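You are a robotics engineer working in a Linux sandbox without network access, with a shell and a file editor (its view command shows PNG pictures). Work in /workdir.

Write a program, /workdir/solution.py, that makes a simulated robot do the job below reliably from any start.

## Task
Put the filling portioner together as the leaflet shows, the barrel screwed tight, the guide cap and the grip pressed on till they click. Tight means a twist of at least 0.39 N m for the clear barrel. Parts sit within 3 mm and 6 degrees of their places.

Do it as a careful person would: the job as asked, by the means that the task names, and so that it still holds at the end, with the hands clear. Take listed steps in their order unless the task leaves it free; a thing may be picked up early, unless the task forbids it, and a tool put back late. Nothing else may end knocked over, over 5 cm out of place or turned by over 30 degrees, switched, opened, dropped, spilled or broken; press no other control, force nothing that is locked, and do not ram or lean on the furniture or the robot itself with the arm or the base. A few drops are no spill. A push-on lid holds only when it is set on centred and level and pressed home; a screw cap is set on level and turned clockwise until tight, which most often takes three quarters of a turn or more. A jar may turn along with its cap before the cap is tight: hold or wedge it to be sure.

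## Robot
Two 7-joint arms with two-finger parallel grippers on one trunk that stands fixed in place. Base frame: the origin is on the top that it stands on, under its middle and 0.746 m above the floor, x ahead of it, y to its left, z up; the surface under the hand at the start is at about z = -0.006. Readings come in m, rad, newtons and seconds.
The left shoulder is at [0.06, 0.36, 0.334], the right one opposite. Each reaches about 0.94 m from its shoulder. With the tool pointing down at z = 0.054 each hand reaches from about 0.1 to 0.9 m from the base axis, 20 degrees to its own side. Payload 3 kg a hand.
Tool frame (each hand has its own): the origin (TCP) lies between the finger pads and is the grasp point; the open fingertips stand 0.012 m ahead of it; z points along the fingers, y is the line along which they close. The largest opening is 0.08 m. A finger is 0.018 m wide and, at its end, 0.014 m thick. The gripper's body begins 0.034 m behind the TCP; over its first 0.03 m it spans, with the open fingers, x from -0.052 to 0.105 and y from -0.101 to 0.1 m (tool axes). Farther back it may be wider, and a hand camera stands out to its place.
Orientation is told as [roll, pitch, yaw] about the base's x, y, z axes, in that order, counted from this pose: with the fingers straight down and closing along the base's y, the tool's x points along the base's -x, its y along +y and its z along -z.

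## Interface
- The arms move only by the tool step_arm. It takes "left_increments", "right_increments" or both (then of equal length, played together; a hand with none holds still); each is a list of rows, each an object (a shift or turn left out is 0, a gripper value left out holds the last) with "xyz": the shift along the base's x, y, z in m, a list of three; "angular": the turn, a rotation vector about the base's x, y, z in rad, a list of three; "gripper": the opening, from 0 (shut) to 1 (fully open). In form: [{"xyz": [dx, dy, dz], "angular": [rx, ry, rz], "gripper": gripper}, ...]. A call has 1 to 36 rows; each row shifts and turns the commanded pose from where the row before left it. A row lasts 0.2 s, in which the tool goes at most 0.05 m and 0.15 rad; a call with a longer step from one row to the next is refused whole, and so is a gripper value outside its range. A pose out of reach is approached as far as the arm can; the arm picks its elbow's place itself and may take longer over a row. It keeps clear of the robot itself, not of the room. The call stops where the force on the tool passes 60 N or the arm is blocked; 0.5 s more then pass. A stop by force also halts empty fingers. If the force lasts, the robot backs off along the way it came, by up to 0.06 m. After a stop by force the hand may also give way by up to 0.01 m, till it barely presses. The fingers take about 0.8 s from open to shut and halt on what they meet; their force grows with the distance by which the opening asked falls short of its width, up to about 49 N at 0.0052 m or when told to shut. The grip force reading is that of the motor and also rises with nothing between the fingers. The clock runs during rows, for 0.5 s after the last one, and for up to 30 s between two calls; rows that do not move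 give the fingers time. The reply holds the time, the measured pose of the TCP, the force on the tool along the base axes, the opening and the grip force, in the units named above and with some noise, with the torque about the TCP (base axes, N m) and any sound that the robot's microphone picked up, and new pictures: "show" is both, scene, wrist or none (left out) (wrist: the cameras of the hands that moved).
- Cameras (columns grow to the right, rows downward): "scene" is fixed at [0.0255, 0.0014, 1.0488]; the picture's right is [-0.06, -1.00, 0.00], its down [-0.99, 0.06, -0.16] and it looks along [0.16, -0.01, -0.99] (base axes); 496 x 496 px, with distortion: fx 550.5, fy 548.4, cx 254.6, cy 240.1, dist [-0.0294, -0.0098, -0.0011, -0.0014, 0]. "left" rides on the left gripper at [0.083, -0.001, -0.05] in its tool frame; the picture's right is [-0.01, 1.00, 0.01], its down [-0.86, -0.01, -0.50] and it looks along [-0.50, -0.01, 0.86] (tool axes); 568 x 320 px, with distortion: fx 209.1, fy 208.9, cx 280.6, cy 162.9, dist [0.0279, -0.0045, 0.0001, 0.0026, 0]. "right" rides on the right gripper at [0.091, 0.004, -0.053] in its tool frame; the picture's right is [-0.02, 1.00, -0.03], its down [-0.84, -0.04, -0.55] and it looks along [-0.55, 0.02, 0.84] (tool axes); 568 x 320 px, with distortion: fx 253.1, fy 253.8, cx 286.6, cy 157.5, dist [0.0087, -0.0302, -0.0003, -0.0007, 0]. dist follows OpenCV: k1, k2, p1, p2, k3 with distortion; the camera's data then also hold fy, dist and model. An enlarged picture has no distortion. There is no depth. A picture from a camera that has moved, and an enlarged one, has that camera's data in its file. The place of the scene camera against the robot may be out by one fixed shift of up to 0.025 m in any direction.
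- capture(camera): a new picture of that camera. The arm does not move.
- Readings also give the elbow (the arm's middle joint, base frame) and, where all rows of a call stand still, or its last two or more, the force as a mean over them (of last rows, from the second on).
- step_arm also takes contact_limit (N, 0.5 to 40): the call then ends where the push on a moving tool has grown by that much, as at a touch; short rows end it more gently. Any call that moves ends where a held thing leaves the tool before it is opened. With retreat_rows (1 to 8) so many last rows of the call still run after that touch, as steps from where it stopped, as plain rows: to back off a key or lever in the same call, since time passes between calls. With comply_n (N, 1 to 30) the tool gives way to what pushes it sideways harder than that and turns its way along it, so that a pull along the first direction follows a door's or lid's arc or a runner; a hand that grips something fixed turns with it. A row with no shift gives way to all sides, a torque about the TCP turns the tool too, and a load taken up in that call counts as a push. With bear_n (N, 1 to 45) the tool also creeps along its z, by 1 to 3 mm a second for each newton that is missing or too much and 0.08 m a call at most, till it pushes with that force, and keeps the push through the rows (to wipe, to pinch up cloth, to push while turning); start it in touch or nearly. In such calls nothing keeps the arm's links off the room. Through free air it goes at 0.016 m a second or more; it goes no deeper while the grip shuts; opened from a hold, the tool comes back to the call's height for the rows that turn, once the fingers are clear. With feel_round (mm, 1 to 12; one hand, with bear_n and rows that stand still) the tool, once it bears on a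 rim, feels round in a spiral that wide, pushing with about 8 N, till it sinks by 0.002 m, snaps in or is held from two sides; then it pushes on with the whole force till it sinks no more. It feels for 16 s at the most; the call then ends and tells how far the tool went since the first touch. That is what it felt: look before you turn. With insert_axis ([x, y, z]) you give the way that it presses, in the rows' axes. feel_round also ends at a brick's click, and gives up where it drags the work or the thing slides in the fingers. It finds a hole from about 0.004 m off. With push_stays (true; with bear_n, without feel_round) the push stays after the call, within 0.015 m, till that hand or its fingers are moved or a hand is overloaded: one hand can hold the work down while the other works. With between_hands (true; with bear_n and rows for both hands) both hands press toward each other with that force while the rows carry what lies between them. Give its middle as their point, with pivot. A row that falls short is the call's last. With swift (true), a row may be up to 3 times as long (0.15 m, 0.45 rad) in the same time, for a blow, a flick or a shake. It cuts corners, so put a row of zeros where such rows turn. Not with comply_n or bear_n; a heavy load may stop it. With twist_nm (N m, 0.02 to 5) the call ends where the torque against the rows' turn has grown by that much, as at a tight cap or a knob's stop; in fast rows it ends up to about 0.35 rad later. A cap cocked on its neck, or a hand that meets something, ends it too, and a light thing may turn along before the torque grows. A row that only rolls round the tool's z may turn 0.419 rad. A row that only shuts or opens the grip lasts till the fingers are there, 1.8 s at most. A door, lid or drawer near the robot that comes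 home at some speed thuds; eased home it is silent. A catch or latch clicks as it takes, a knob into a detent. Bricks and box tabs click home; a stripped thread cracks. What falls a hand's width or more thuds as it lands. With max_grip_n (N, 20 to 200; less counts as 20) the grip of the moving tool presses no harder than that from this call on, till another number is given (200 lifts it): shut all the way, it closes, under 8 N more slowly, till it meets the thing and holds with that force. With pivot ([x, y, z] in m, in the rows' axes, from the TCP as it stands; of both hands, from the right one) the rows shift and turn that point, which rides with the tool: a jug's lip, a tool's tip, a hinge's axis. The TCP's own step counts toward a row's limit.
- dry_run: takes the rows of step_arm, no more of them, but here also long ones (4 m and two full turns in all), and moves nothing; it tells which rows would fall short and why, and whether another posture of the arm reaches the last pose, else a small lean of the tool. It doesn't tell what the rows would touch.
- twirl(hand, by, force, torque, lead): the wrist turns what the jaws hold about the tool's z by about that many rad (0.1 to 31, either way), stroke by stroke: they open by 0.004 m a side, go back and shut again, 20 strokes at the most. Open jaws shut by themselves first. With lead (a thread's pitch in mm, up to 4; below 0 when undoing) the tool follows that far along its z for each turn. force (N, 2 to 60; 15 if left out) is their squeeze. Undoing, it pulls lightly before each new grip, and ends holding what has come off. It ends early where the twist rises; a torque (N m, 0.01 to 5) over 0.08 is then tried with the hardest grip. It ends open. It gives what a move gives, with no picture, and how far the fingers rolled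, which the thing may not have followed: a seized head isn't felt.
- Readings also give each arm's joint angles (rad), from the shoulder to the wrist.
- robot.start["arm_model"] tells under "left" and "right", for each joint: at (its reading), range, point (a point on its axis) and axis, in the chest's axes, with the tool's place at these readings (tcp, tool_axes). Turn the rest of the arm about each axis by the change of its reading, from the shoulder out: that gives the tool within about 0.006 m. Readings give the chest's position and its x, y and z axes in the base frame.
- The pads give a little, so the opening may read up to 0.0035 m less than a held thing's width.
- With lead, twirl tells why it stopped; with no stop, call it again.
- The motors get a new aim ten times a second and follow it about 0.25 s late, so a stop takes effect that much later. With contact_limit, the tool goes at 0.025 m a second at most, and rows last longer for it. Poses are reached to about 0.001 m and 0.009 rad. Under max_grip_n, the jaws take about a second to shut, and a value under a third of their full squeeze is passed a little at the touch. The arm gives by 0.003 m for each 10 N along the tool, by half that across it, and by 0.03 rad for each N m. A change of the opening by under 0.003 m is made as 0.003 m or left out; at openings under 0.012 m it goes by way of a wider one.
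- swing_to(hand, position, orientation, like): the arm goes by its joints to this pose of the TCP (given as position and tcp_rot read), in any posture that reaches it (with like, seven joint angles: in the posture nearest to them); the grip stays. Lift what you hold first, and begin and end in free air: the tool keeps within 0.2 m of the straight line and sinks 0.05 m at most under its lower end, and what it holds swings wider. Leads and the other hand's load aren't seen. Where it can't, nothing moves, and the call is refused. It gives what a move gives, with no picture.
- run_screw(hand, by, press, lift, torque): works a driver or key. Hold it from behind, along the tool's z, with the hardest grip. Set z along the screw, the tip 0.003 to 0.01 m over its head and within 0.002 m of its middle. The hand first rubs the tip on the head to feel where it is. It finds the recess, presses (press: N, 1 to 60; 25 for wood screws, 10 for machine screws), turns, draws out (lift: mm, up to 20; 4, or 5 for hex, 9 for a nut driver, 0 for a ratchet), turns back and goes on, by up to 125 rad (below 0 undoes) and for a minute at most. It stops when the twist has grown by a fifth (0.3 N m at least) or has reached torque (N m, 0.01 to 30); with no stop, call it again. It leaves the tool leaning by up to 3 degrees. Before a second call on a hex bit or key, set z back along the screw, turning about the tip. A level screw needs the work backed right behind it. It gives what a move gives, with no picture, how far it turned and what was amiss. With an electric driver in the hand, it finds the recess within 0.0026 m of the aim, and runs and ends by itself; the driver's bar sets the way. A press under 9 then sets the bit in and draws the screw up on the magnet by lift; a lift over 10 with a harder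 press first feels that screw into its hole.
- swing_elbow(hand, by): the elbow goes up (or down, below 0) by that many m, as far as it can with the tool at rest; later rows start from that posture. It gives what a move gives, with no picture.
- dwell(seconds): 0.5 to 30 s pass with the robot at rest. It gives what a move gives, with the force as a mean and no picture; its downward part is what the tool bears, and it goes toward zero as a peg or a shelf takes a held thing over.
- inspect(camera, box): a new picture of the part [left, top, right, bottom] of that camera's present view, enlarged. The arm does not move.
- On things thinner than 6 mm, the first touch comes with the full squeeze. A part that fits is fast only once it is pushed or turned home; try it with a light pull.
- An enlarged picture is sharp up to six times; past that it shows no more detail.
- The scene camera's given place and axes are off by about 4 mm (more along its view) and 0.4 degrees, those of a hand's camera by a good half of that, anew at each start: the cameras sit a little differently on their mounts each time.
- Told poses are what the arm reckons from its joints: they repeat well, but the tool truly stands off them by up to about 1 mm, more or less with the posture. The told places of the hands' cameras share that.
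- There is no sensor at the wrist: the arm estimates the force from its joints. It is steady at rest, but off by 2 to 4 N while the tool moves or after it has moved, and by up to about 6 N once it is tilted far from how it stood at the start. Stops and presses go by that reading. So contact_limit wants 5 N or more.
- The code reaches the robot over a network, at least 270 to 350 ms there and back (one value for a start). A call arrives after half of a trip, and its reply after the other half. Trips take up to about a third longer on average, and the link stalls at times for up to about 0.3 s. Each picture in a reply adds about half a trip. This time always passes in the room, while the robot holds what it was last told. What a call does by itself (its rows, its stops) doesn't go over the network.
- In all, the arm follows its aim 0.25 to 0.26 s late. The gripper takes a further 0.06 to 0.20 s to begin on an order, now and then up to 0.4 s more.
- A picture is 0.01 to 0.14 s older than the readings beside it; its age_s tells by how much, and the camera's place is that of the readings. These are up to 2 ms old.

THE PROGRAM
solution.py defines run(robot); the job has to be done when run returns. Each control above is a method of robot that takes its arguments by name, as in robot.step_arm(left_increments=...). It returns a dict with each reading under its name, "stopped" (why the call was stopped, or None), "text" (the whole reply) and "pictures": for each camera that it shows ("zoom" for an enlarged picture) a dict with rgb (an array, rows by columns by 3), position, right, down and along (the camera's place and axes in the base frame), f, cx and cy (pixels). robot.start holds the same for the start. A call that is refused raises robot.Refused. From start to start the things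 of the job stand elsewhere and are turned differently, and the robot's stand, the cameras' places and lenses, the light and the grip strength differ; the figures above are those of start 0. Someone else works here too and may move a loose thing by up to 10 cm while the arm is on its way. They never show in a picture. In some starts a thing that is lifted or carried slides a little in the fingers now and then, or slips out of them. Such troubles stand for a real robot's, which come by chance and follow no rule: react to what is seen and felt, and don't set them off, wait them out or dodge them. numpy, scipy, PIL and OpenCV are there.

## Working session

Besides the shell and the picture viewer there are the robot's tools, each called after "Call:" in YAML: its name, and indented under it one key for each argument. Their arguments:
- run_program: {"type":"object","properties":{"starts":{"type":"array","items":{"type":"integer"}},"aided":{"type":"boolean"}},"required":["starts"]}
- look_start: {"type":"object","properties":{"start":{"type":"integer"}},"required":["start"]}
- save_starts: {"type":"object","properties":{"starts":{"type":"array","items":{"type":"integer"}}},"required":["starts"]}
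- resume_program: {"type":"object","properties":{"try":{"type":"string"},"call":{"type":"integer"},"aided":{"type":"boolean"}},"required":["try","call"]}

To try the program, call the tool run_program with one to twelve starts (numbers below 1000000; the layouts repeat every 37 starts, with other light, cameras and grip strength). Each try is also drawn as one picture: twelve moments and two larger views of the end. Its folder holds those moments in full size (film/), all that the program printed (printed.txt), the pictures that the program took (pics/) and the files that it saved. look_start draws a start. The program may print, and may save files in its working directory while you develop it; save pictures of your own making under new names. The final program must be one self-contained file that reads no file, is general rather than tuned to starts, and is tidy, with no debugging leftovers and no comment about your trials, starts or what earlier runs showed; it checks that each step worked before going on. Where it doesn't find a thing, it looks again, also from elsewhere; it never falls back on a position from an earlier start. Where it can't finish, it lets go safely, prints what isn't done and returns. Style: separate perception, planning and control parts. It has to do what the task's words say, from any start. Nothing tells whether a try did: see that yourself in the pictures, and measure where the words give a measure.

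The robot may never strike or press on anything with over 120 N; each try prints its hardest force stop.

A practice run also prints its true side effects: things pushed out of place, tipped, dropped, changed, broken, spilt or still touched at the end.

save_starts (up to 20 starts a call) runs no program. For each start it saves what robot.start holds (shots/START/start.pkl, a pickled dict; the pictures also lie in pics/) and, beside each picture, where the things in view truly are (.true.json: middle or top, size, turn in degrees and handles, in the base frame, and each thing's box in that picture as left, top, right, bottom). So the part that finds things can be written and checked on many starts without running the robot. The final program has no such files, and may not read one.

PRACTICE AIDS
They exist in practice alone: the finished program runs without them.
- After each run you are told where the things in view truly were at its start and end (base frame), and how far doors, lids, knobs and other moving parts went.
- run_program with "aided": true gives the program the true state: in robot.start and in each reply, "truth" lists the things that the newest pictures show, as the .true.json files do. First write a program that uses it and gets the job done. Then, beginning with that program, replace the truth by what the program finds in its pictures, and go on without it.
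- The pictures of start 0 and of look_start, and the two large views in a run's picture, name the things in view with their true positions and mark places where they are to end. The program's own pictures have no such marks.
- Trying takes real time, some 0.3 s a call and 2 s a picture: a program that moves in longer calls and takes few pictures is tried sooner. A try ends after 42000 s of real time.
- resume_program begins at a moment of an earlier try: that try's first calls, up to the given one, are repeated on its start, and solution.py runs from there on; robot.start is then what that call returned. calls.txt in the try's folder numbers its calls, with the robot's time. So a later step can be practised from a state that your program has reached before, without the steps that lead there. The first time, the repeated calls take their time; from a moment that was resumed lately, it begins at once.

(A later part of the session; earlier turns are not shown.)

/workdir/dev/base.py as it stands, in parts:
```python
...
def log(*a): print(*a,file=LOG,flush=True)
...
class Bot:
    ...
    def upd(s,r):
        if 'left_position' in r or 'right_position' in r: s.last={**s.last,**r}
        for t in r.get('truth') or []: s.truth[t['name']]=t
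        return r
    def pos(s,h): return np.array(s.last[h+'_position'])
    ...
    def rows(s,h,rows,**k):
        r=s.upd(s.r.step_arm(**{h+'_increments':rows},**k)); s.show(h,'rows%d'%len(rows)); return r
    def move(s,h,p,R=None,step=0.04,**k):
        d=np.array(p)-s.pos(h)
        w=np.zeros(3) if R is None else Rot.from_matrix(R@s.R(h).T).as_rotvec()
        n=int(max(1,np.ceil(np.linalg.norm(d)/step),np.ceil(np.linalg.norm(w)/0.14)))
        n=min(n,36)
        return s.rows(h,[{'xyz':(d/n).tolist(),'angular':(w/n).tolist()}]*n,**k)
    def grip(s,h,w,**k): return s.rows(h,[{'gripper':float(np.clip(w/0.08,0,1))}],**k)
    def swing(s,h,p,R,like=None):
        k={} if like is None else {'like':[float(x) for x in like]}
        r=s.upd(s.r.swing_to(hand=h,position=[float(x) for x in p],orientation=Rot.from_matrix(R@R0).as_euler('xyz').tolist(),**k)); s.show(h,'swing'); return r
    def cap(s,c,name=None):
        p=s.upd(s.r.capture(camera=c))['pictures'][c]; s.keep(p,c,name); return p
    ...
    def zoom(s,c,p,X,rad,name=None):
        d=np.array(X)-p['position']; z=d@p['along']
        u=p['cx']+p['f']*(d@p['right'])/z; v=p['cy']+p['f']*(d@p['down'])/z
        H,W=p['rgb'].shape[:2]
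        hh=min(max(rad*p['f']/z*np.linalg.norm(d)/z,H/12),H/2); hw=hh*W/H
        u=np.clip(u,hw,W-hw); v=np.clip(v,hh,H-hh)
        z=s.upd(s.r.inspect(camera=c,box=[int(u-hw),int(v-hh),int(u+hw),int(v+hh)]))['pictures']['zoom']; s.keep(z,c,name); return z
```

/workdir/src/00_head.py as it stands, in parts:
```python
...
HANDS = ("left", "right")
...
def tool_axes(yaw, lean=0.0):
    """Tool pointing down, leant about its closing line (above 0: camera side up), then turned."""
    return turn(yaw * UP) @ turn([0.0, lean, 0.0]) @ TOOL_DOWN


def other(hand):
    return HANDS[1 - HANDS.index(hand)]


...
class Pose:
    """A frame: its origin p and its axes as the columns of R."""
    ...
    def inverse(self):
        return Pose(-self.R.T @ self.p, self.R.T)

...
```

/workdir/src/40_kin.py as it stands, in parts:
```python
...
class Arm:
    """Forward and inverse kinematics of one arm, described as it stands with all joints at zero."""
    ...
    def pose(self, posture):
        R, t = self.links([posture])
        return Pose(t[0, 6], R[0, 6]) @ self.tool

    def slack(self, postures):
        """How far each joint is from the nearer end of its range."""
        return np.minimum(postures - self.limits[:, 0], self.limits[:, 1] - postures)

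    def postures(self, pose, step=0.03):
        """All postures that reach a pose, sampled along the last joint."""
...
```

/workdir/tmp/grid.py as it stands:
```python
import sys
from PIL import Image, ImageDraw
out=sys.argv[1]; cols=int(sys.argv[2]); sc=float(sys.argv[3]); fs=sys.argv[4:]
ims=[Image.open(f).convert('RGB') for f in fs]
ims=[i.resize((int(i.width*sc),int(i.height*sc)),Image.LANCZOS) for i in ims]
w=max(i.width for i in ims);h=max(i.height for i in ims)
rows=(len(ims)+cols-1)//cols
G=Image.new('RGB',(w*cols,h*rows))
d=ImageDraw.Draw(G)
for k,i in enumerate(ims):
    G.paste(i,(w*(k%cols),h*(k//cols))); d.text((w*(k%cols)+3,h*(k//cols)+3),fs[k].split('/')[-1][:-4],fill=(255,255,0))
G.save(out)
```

```bash
cd /workdir; grep dither runs/007_start0/log.txt | head -16; python3 - <<'E'
import re,numpy as np,collections
D=collections.defaultdict(list)
for s in range(12):
    for l in open(f'/workdir/runs/007_start{s}/log.txt'):
        if l.startswith('dither'):
            v=[float(x) for x in re.findall(r'-?\d+\.?\d*',l)]
            D[(int(v[0])%2,int(v[1]))].append(v[2:8])
for k in sorted(D): print(k,np.round(np.sqrt(np.mean(np.square(D[k]),0)),4))
E
cat > dev/e3.py <<'E'
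def run(robot):
    b=Bot(robot); d=robot.start
    chest=Pose(np.array(d['chest position']),np.array(d['chest axes']).T)
    A={h:Arm(d['arm_model'][h],chest) for h in HANDS}
    mount={}
    for h in HANDS:
        p=d['pictures'][h]
        mount[h]=A[h].pose(d['arm_model'][h]['at']).inverse()@Pose(p['position'],np.c_[p['right'],p['down'],p['along']])
    def best(h,P):
        Q=A[h].postures(P,0.01); c=10*np.sum(np.maximum(0,0.35-A[h].slack(Q))**2,1)+0.5*abs(Q[:,2])+0.3*abs(Q[:,4])+0.1*abs(Q[:,0])
        return Q[c.argmin()]
    def go(h,P):
        q=best(h,P) if isinstance(P,Pose) else P
        P=A[h].pose(q); b.swing(h,P.p,P.R,q)
    up={h+'_increments':[{'xyz':[-0.01,0,(0.43-b.pos(h)[2])/5]}]*5 for h in HANDS}
    b.upd(robot.step_arm(**up))
    park=np.array([0,-0.5,0,2.1,0,1.54,0])
    for h in HANDS: go(h,park)
    b.cap('scene')
    z0=-0.001
    for h,n,yaw,zg in [('right','steel nozzle',0.3,0.040),('right','red valve',-0.7,0.018),('right','black guide cap',0,0.014),('right','blue piston ring',1.5,0.0135),('right','white seal ring',0.9,0.0135),('left','piston',-1.3,0.1),('left','brass portion sleeve',-1.57,0.018),('left','red piston grip',-1.57,0.025),('left','clear barrel',None,0.025)]:
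        o=other(h); sg=1 if h=='left' else -1
        t=b.truth[n]; c=np.array(t['centre']); tag=n.split()[-1]+n[0]
        if yaw is None: yaw=np.radians(t['yaw']-180)
        go(h,Pose(np.r_[c[:2],0.25],tool_axes(yaw)))
        b.grip(h,min(0.08,t['size'][0]+0.015) if n!='piston' else 0.03)
        b.move(h,np.r_[c[:2],z0+zg+0.03],tool_axes(yaw),step=0.03);b.move(h,np.r_[c[:2],z0+zg],tool_axes(yaw),step=0.005,contact_limit=10)
        p=b.cap(h,f'{tag}_pre'); b.zoom(h,p,c,max(t['size'])*0.65,f'{tag}_prez')
        b.grip(h,0,max_grip_n=20)
        b.rows(h,[{'xyz':[0,0,0.025]}]*9)
        p=b.cap(h,f'{tag}_held'); b.zoom(h,p,b.truth[n]['centre'],max(t['size'])*0.65,f'{tag}_heldz')
        go(h,Pose(np.array([0.36,0.08*sg,0.42]),tool_axes(-1.57*sg,-0.9)))
        b.cap('scene')
        X=b.pos(h)+b.R(h)[:,2]*(z0+zg-c[2])
        m=mount[o]; lean0=np.arctan2(-m.R[0,2],m.R[2,2])
        for k,e in enumerate([-0.67,-1.45]):
            R=tool_axes(1.57*sg,lean0+e); cam=R@m.R
            go(o,Pose(X-cam[:,2]*0.26-R@m.p,R))
            p=b.cap(o,f'{tag}_side{k}'); b.zoom(o,p,X,max(t['size'])*0.65,f'{tag}_side{k}z')
        go(o,park)
        go(h,Pose(np.r_[c[:2],0.25],tool_axes(yaw)))
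        b.move(h,np.r_[c[:2],z0+zg+0.03],tool_axes(yaw),step=0.03);b.move(h,np.r_[c[:2],z0+zg],tool_axes(yaw),step=0.005,contact_limit=8)
        b.grip(h,min(0.08,b.last[h+'_finger_gap']+0.015))
        b.rows(h,[{'xyz':[0,0,0.025]}]*9)
        go(h,park)
E
cat src/00_head.py src/40_kin.py dev/base.py dev/e3.py > solution.py
```

```text
dither 0 0 [-0.1522  0.4791  0.2   ] [-0.004, 0.004, 0.698]
dither 0 1 [-0.0522 -0.5209  0.1   ] [-0.004, 0.004, 0.698]
dither 0 2 [ 0.1478 -0.3209 -0.2   ] [-0.004, 0.004, 0.698]
dither 0 3 [ 0.2478 -0.0209 -0.1   ] [-0.004, 0.004, 0.698]
dither 1 0 [ 0.2639 -0.5339 -0.1   ] [-0.004, 0.002, 0.698]
dither 1 1 [-0.2361 -0.2339  0.4   ] [-0.004, 0.002, 0.698]
dither 1 2 [-0.1361  0.6661 -0.4   ] [-0.004, 0.002, 0.698]
dither 1 3 [-0.0361  0.0661 -0.4   ] [-0.004, 0.002, 0.698]
dither 2 0 [ 0.0531 -0.149  -0.2   ] [-0.004, 0.004, 0.698]
dither 2 1 [ 0.1531 -0.049   0.8   ] [-0.004, 0.004, 0.698]
dither 2 2 [-0.5469  0.251  -0.6   ] [-0.004, 0.004, 0.698]
dither 2 3 [-0.0469  0.151  -0.1   ] [-0.004, 0.002, 0.698]
dither 3 0 [-0.6735 -0.282   0.1   ] [-0.004, 0.002, 0.698]
dither 3 1 [ 0.3265 -0.082  -0.4   ] [-0.004, 0.002, 0.698]
dither 3 2 [ 0.0265 -0.382   0.1   ] [-0.004, 0.002, 0.698]
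dither 3 3 [ 0.4265  0.318  -0.1   ] [-0.004, 0.002, 0.698]
(0, 0) [0.2786 0.3133 0.2134 0.0027 0.0027 0.6991]
(0, 1) [0.3946 0.3411 0.35   0.0027 0.0026 0.6991]
(0, 2) [0.3287 0.3135 0.4249 0.0027 0.0027 0.6991]
(0, 3) [0.3847 0.3859 0.3937 0.0027 0.0026 0.6991]
(1, 0) [0.3794 0.3685 0.2224 0.0026 0.0021 0.6991]
(1, 1) [0.4152 0.3418 0.4126 0.0027 0.0021 0.6991]
(1, 2) [0.3881 0.4925 0.4314 0.0027 0.0023 0.6991]
(1, 3) [0.404  0.3501 0.4216 0.0027 0.0023 0.6993]
```

Call:
run_program:
  starts: [14]
  aided: true

```text
start 14: the program crashed; ended at 192 s after 105 calls; force stops 0; side effects: none; picture: runs/008_start14/film.png
truly, at the start (base frame, m): portioner stand middle [0.311, 0.036, 0.041], turned -111.0 degrees; steel nozzle middle [0.296, -0.223, 0.018], turned 166.0 degrees; white seal ring middle [0.181, 0.171, 0.004], turned -129.0 degrees; piston middle [0.469, 0.071, 0.053], turned -23.0 degrees; blue piston ring middle [0.123, 0.107, 0.004], turned -54.0 degrees; brass portion sleeve middle [0.463, 0.173, 0.008], turned -50.0 degrees; clear barrel middle [0.376, 0.456, 0.027], turned 168.0 degrees; black guide cap middle [0.422, -0.219, 0.007], turned 34.0 degrees; red piston grip middle [0.413, 0.27, 0.015], turned 105.0 degrees; portioner leaflet middle [0.594, 0.082, 0.123], turned -90.0 degrees; small bamboo basket middle [0.365, -0.421, 0.024], turned -90.0 degrees
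truly, at the end (base frame, m): portioner stand middle [0.311, 0.036, 0.041], turned -111.0 degrees; steel nozzle middle [0.296, -0.223, 0.018], turned 166.0 degrees; red valve middle [0.377, -0.117, 0.008], turned -159.0 degrees; white seal ring middle [0.181, 0.171, 0.004], turned -129.0 degrees; piston middle [0.469, 0.071, 0.053], turned -23.0 degrees; blue piston ring middle [0.123, 0.106, 0.004], turned -54.0 degrees; brass portion sleeve middle [0.463, 0.173, 0.008], turned -50.0 degrees; clear barrel middle [0.376, 0.456, 0.027], turned 168.0 degrees; black guide cap middle [0.423, -0.219, 0.007], turned 35.0 degrees; red piston grip middle [0.413, 0.27, 0.015], turned 105.0 degrees
Traceback (most recent call last):
  File "solution.py", line 259, in run
    go(h,Pose(np.r_[c[:2],0.25],tool_axes(yaw)))
    ~~^^^^^^^^^^^^^^^^^^^^^^^^^^^^^^^^^^^^^^^^^^
  File "solution.py", line 248, in go
    P=A[h].pose(q); b.swing(h,P.p,P.R,q)
                    ~~~~~~~^^^^^^^^^^^^^
  File "solution.py", line 218, in swing
    r=s.upd(s.r.swing_to(hand=h,position=[float(x) for x in p],orientation=Rot.from_matrix(R@R0).as_euler('xyz').tolist(),**k)); s.show(h,'swing'); return r
            ~~~~~~~~~~~~^^^^^^^^^^^^^^^^^^^^^^^^^^^^^^^^^^^^^^^^^^^^^^^^^^^^^^^^^^^^^^^^^^^^^^^^^^^^^^^^^^^^^^^^^^^^^^^^^^^^^^
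Refused: it found no way there; nothing moved
```

```bash
cd /workdir; R=runs/008_start14; sed -n 257,260p solution.py; cat > dev/lg.sh <<'E'
sed -e 's/"[a-z]* joints allow[^"]*"//' -e "s/'head pan[^']*'//" -e "s/'hardest press[^']*'//" -e "s/'stops so far[^']*'//" -e 's/\[[, ]*\]$//' $1
E
sh dev/lg.sh $R/log.txt | sed -n 3,9p | cut -c1-330;  sh dev/lg.sh $R/log.txt | grep rows1 | sed 's/.*gap/gap/' | cut -c1-20 | tr '\n' ' '; sh dev/lg.sh $R/log.txt | tail -3; python3 tmp/grid.py tmp/a.png 4 0.85 $(for t in nozzles valver capb ringb ringw; do echo $R/${t}_held.png $R/${t}_heldz.png $R/${t}_side0z.png $R/${t}_side1z.png; done)
```

```text
        t=b.truth[n]; c=np.array(t['centre']); tag=n.split()[-1]+n[0]
        if yaw is None: yaw=np.radians(t['yaw']-180)
        go(h,Pose(np.r_[c[:2],0.25],tool_axes(yaw)))
        b.grip(h,min(0.08,t['size'][0]+0.015) if n!='piston' else 0.03)
swing t 9.6 [ 0.2963 -0.2231  0.2498] [0.003, 0.0, 0.297] F [0.4, -0.5, -0.8] T [0.09, -0.02, 0.05] gap 0.08 0.0 q [0.511, -0.831, 0.012, 3.007, 0.016, 0.963, 0.215] None 
rows1 t 10.8 [ 0.2962 -0.2231  0.2497] [0.003, 0.0, 0.297] F [0.5, -0.5, -0.9] T [0.09, -0.02, 0.07] gap 0.061 0.0 q [0.511, -0.829, 0.012, 3.007, 0.016, 0.963, 0.215] None 
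rows7 t 13.5 [ 0.2966 -0.2229  0.069 ] [0.0, 0.002, 0.3] F [-0.2, -1.7, 0.5] T [0.26, -0.16, 0.05] gap 0.061 0.0 q [-0.775, -0.501, 1.723, 2.958, 1.384, 0.504, -0.689] None 
rows7 t 15.8 [ 0.2958 -0.2225  0.0396] [0.0, 0.001, 0.298] F [-0.9, 0.4, -0.2] T [-0.05, -0.11, 0.1] gap 0.061 0.0 q [-1.012, -0.567, 1.997, 2.896, 1.59, 0.511, -0.84] None 
rows1 t 19.2 [ 0.2958 -0.2226  0.0396] [0.0, 0.001, 0.298] F [-1.0, 0.4, -0.1] T [-0.03, -0.1, 0.1] gap 0.0451 20.3 q [-1.012, -0.565, 1.997, 2.896, 1.59, 0.511, -0.84] None 
rows9 t 22.0 [ 0.2951 -0.223   0.2643] [-0.007, -0.003, 0.3] F [-0.9, 1.1, -2.6] T [-0.02, -0.11, 0.01] gap 0.0451 20.5 q [-0.253, -1.161, 0.817, 2.929, 0.759, 1.306, -0.393] None 
swing t 26.0 [ 0.3603 -0.0795  0.4204] [-0.003, -0.902, 1.569] F [-0.3, -0.7, -0.7] T [0.02, -0.34, 0.17] gap 0.0451 20.0 q [0.531, -0.705, -0.009, 2.686, 1.018, 0.913, -1.604] None 
gap 0.061 0.0 q [0.5 gap 0.0451 20.3 q [- gap 0.0602 0.0 q [-1 gap 0.0362 0.0 q [0. gap 0.0194 19.2 q [0 gap 0.0346 0.0 q [0. gap 0.0715 0.1 q [0. gap 0.0562 20.4 q [0 gap 0.0712 0.0 q [0. gap 0.0552 0.0 q [1. gap 0.0382 17.6 q [1 gap 0.0514 0.1 q [1. rows1 t 185.3 [0.1231 0.1067 0.0129] [0.002, 0.004, 1.503] F [1.0, -0.1, -0.4] T [0.11, 0.0, 0.19] gap 0.0514 0.1 q [1.332, 0.48, 0.077, 2.44, -0.148, 0.23, 0.042] None 
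rows9 t 188.0 [0.1228 0.1063 0.2378] [0.003, 0.004, 1.503] F [-1.0, -0.8, -1.3] T [0.15, -0.18, 0.05] gap 0.0514 0.1 q [1.232, -0.098, 0.204, 2.445, 0.031, 0.796, -0.089] None 
swing t 191.0 [ 0.4558 -0.3603  0.5155] [0.004, 0.0, 0.0] F [-1.7, 0.2, -2.0] T [0.06, -0.13, 0.01] gap 0.0514 0.0 q [0.003, -0.497, -0.003, 2.098, 0.002, 1.543, 0.0] None Traceback (most recent call last):
  File "/workdir/tmp/grid.py", line 4, in <module>
    ims=[Image.open(f).convert('RGB') for f in fs]
         ~~~~~~~~~~^^^
    fp = builtins.open(filename, "rb")
FileNotFoundError: [Errno 2] No such file or directory: 'runs/008_start14/ringw_held.png'
```

View /workdir/tmp/a.png

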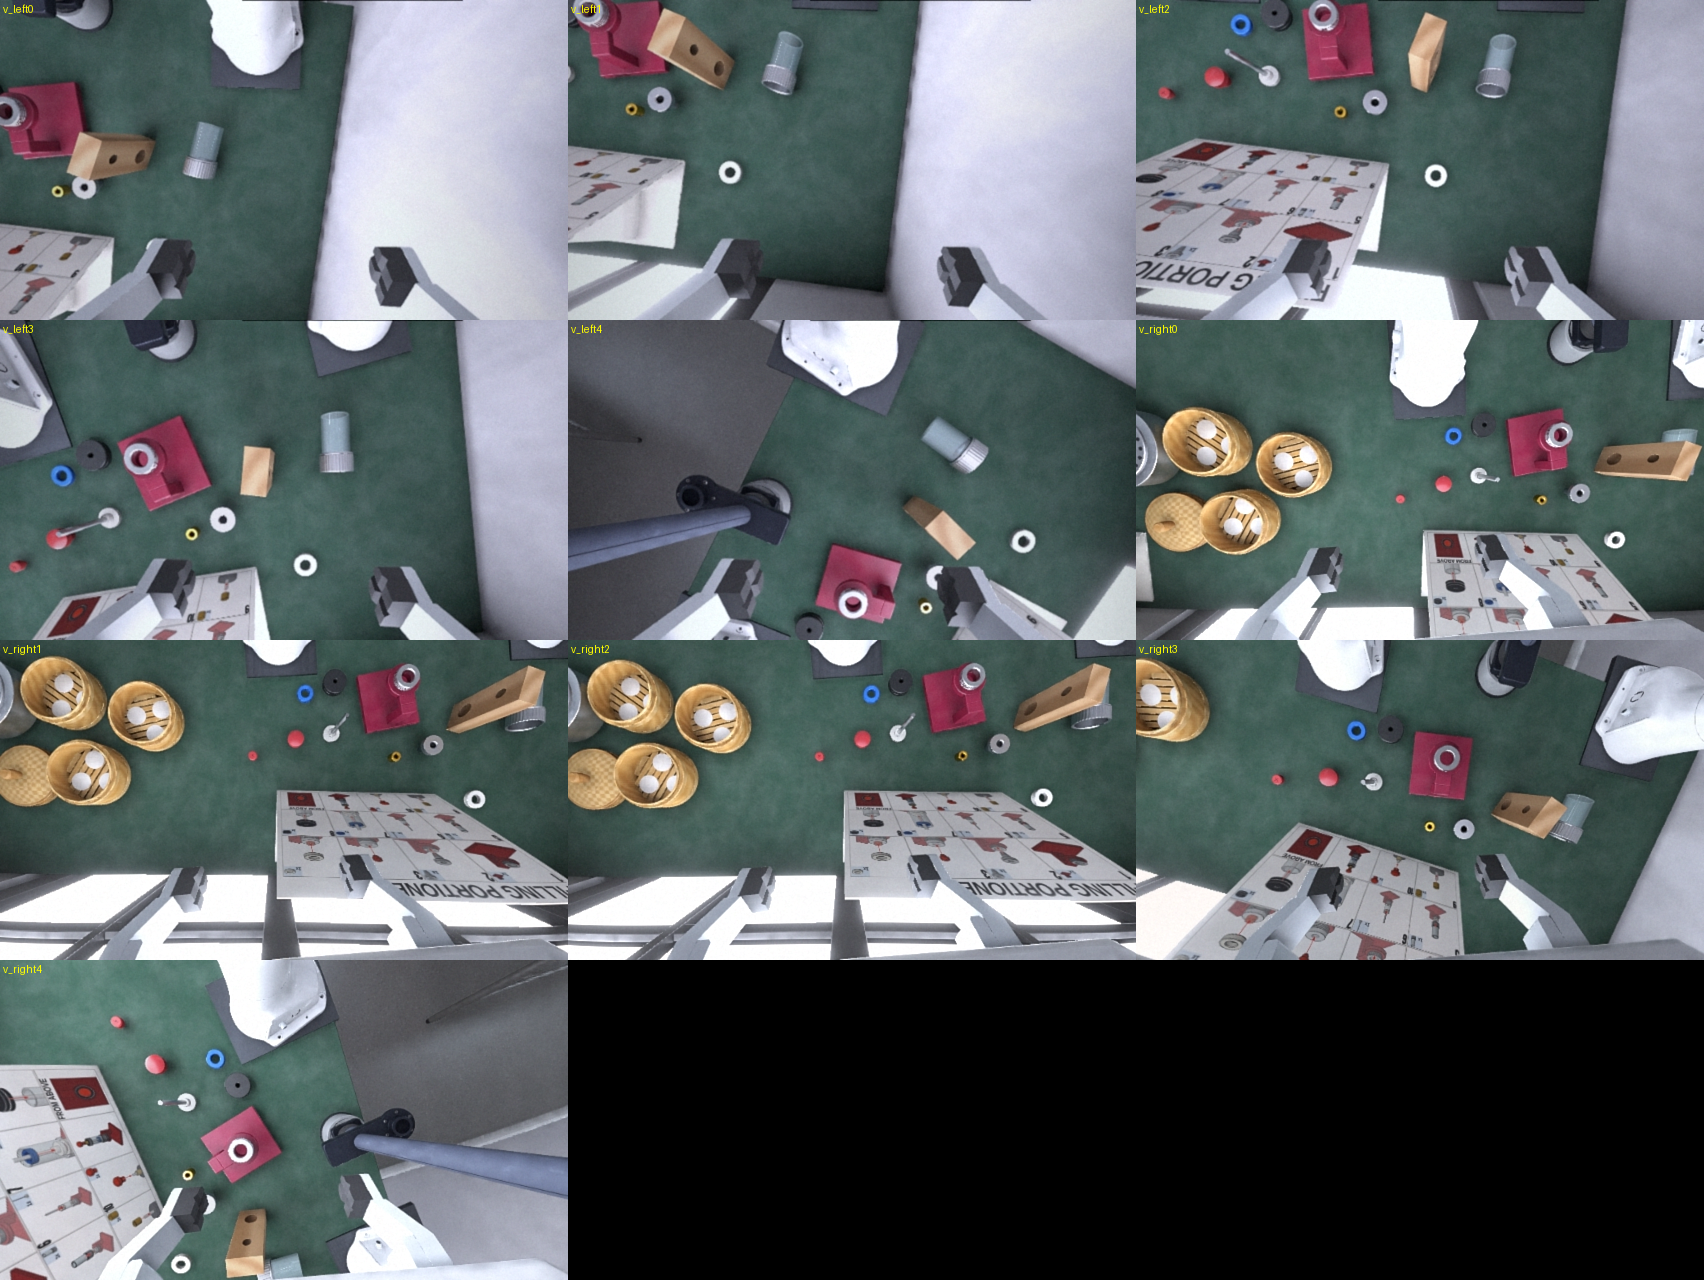

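```bash
cd /workdir && tail -3 runs/008_start14/calls.txt | cut -c1-200; sed -e "s/('right','steel nozzle.*('left','piston'/('left','piston'/" -e "s/b=Bot(robot); d=robot.start/b=Bot(robot); d=robot.start; print('arm_model' in d,list(d['pictures'])); d=pickle.load(open('\/workdir\/shots\/14\/start.pkl','rb'))/" dev/e3.py > dev/e3b.py; cat src/00_head.py src/40_kin.py dev/base.py dev/e3b.py > solution.py
```

```text
102 185.3 s step_arm
103 188.0 s step_arm
104 191.0 s swing_to
```

Call:
run_program:
  starts: [14]
  aided: true

```text
start 14: the program ran to its end; ended at 180 s after 104 calls; force stops 0; side effects: none; picture: runs/009_start14/film.png
truly, at the start (base frame, m): portioner stand middle [0.311, 0.036, 0.041], turned -111.0 degrees; steel nozzle middle [0.296, -0.223, 0.018], turned 166.0 degrees; white seal ring middle [0.181, 0.171, 0.004], turned -129.0 degrees; piston middle [0.469, 0.071, 0.053], turned -23.0 degrees; blue piston ring middle [0.123, 0.107, 0.004], turned -54.0 degrees; brass portion sleeve middle [0.463, 0.173, 0.008], turned -50.0 degrees; clear barrel middle [0.376, 0.456, 0.027], turned 168.0 degrees; black guide cap middle [0.422, -0.219, 0.007], turned 34.0 degrees; red piston grip middle [0.413, 0.27, 0.015], turned 105.0 degrees; portioner leaflet middle [0.594, 0.082, 0.123], turned -90.0 degrees; small bamboo basket middle [0.365, -0.421, 0.024], turned -90.0 degrees
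truly, at the end (base frame, m): portioner stand middle [0.311, 0.036, 0.041], turned -111.0 degrees; steel nozzle middle [0.296, -0.223, 0.018], turned 166.0 degrees; red valve middle [0.377, -0.117, 0.008], turned -159.0 degrees; white seal ring middle [0.181, 0.171, 0.004], turned -129.0 degrees; piston middle [0.469, 0.072, 0.053], turned -23.0 degrees; blue piston ring middle [0.123, 0.107, 0.004], turned -54.0 degrees; brass portion sleeve middle [0.464, 0.173, 0.008], turned -50.0 degrees; clear barrel middle [0.376, 0.459, 0.027], turned 114.0 degrees; black guide cap middle [0.422, -0.219, 0.007], turned 34.0 degrees; red piston grip middle [0.414, 0.269, 0.015], turned 105.0 degrees
True ['scene', 'right', 'left']
```

```bash
cd /workdir && mkdir -p data/close14 && cp runs/008_start14/*_*.p[nk][gl] runs/009_start14/*_*.p[nk][gl] runs/005_start14/*_*.p[nk][gl] data/close14/; R=data/close14; sh dev/lg.sh runs/009_start14/log.txt | grep rows1 | sed 's/.*gap/gap/' | cut -c1-16 | tr '\n' ' '; python3 tmp/grid.py tmp/a.png 4 0.8 $(for t in nozzles valver capb ringb pistonp sleeveb gripr barrelc; do echo $R/${t}_held.png $R/${t}_heldz.png $R/${t}_side0z.png $R/${t}_side1z.png; done)
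```

```text
gap 0.0302 0.1 q gap 0.0096 21.2  gap 0.0246 0.0 q gap 0.0366 0.1 q gap 0.0211 20.1  gap 0.036 0.0 q  gap 0.053 0.1 q  gap 0.037 20.5 q gap 0.0518 0.1 q gap 0.0739 0.0 q gap 0.0491 20.6  gap 0.0642 0.2 q 
```

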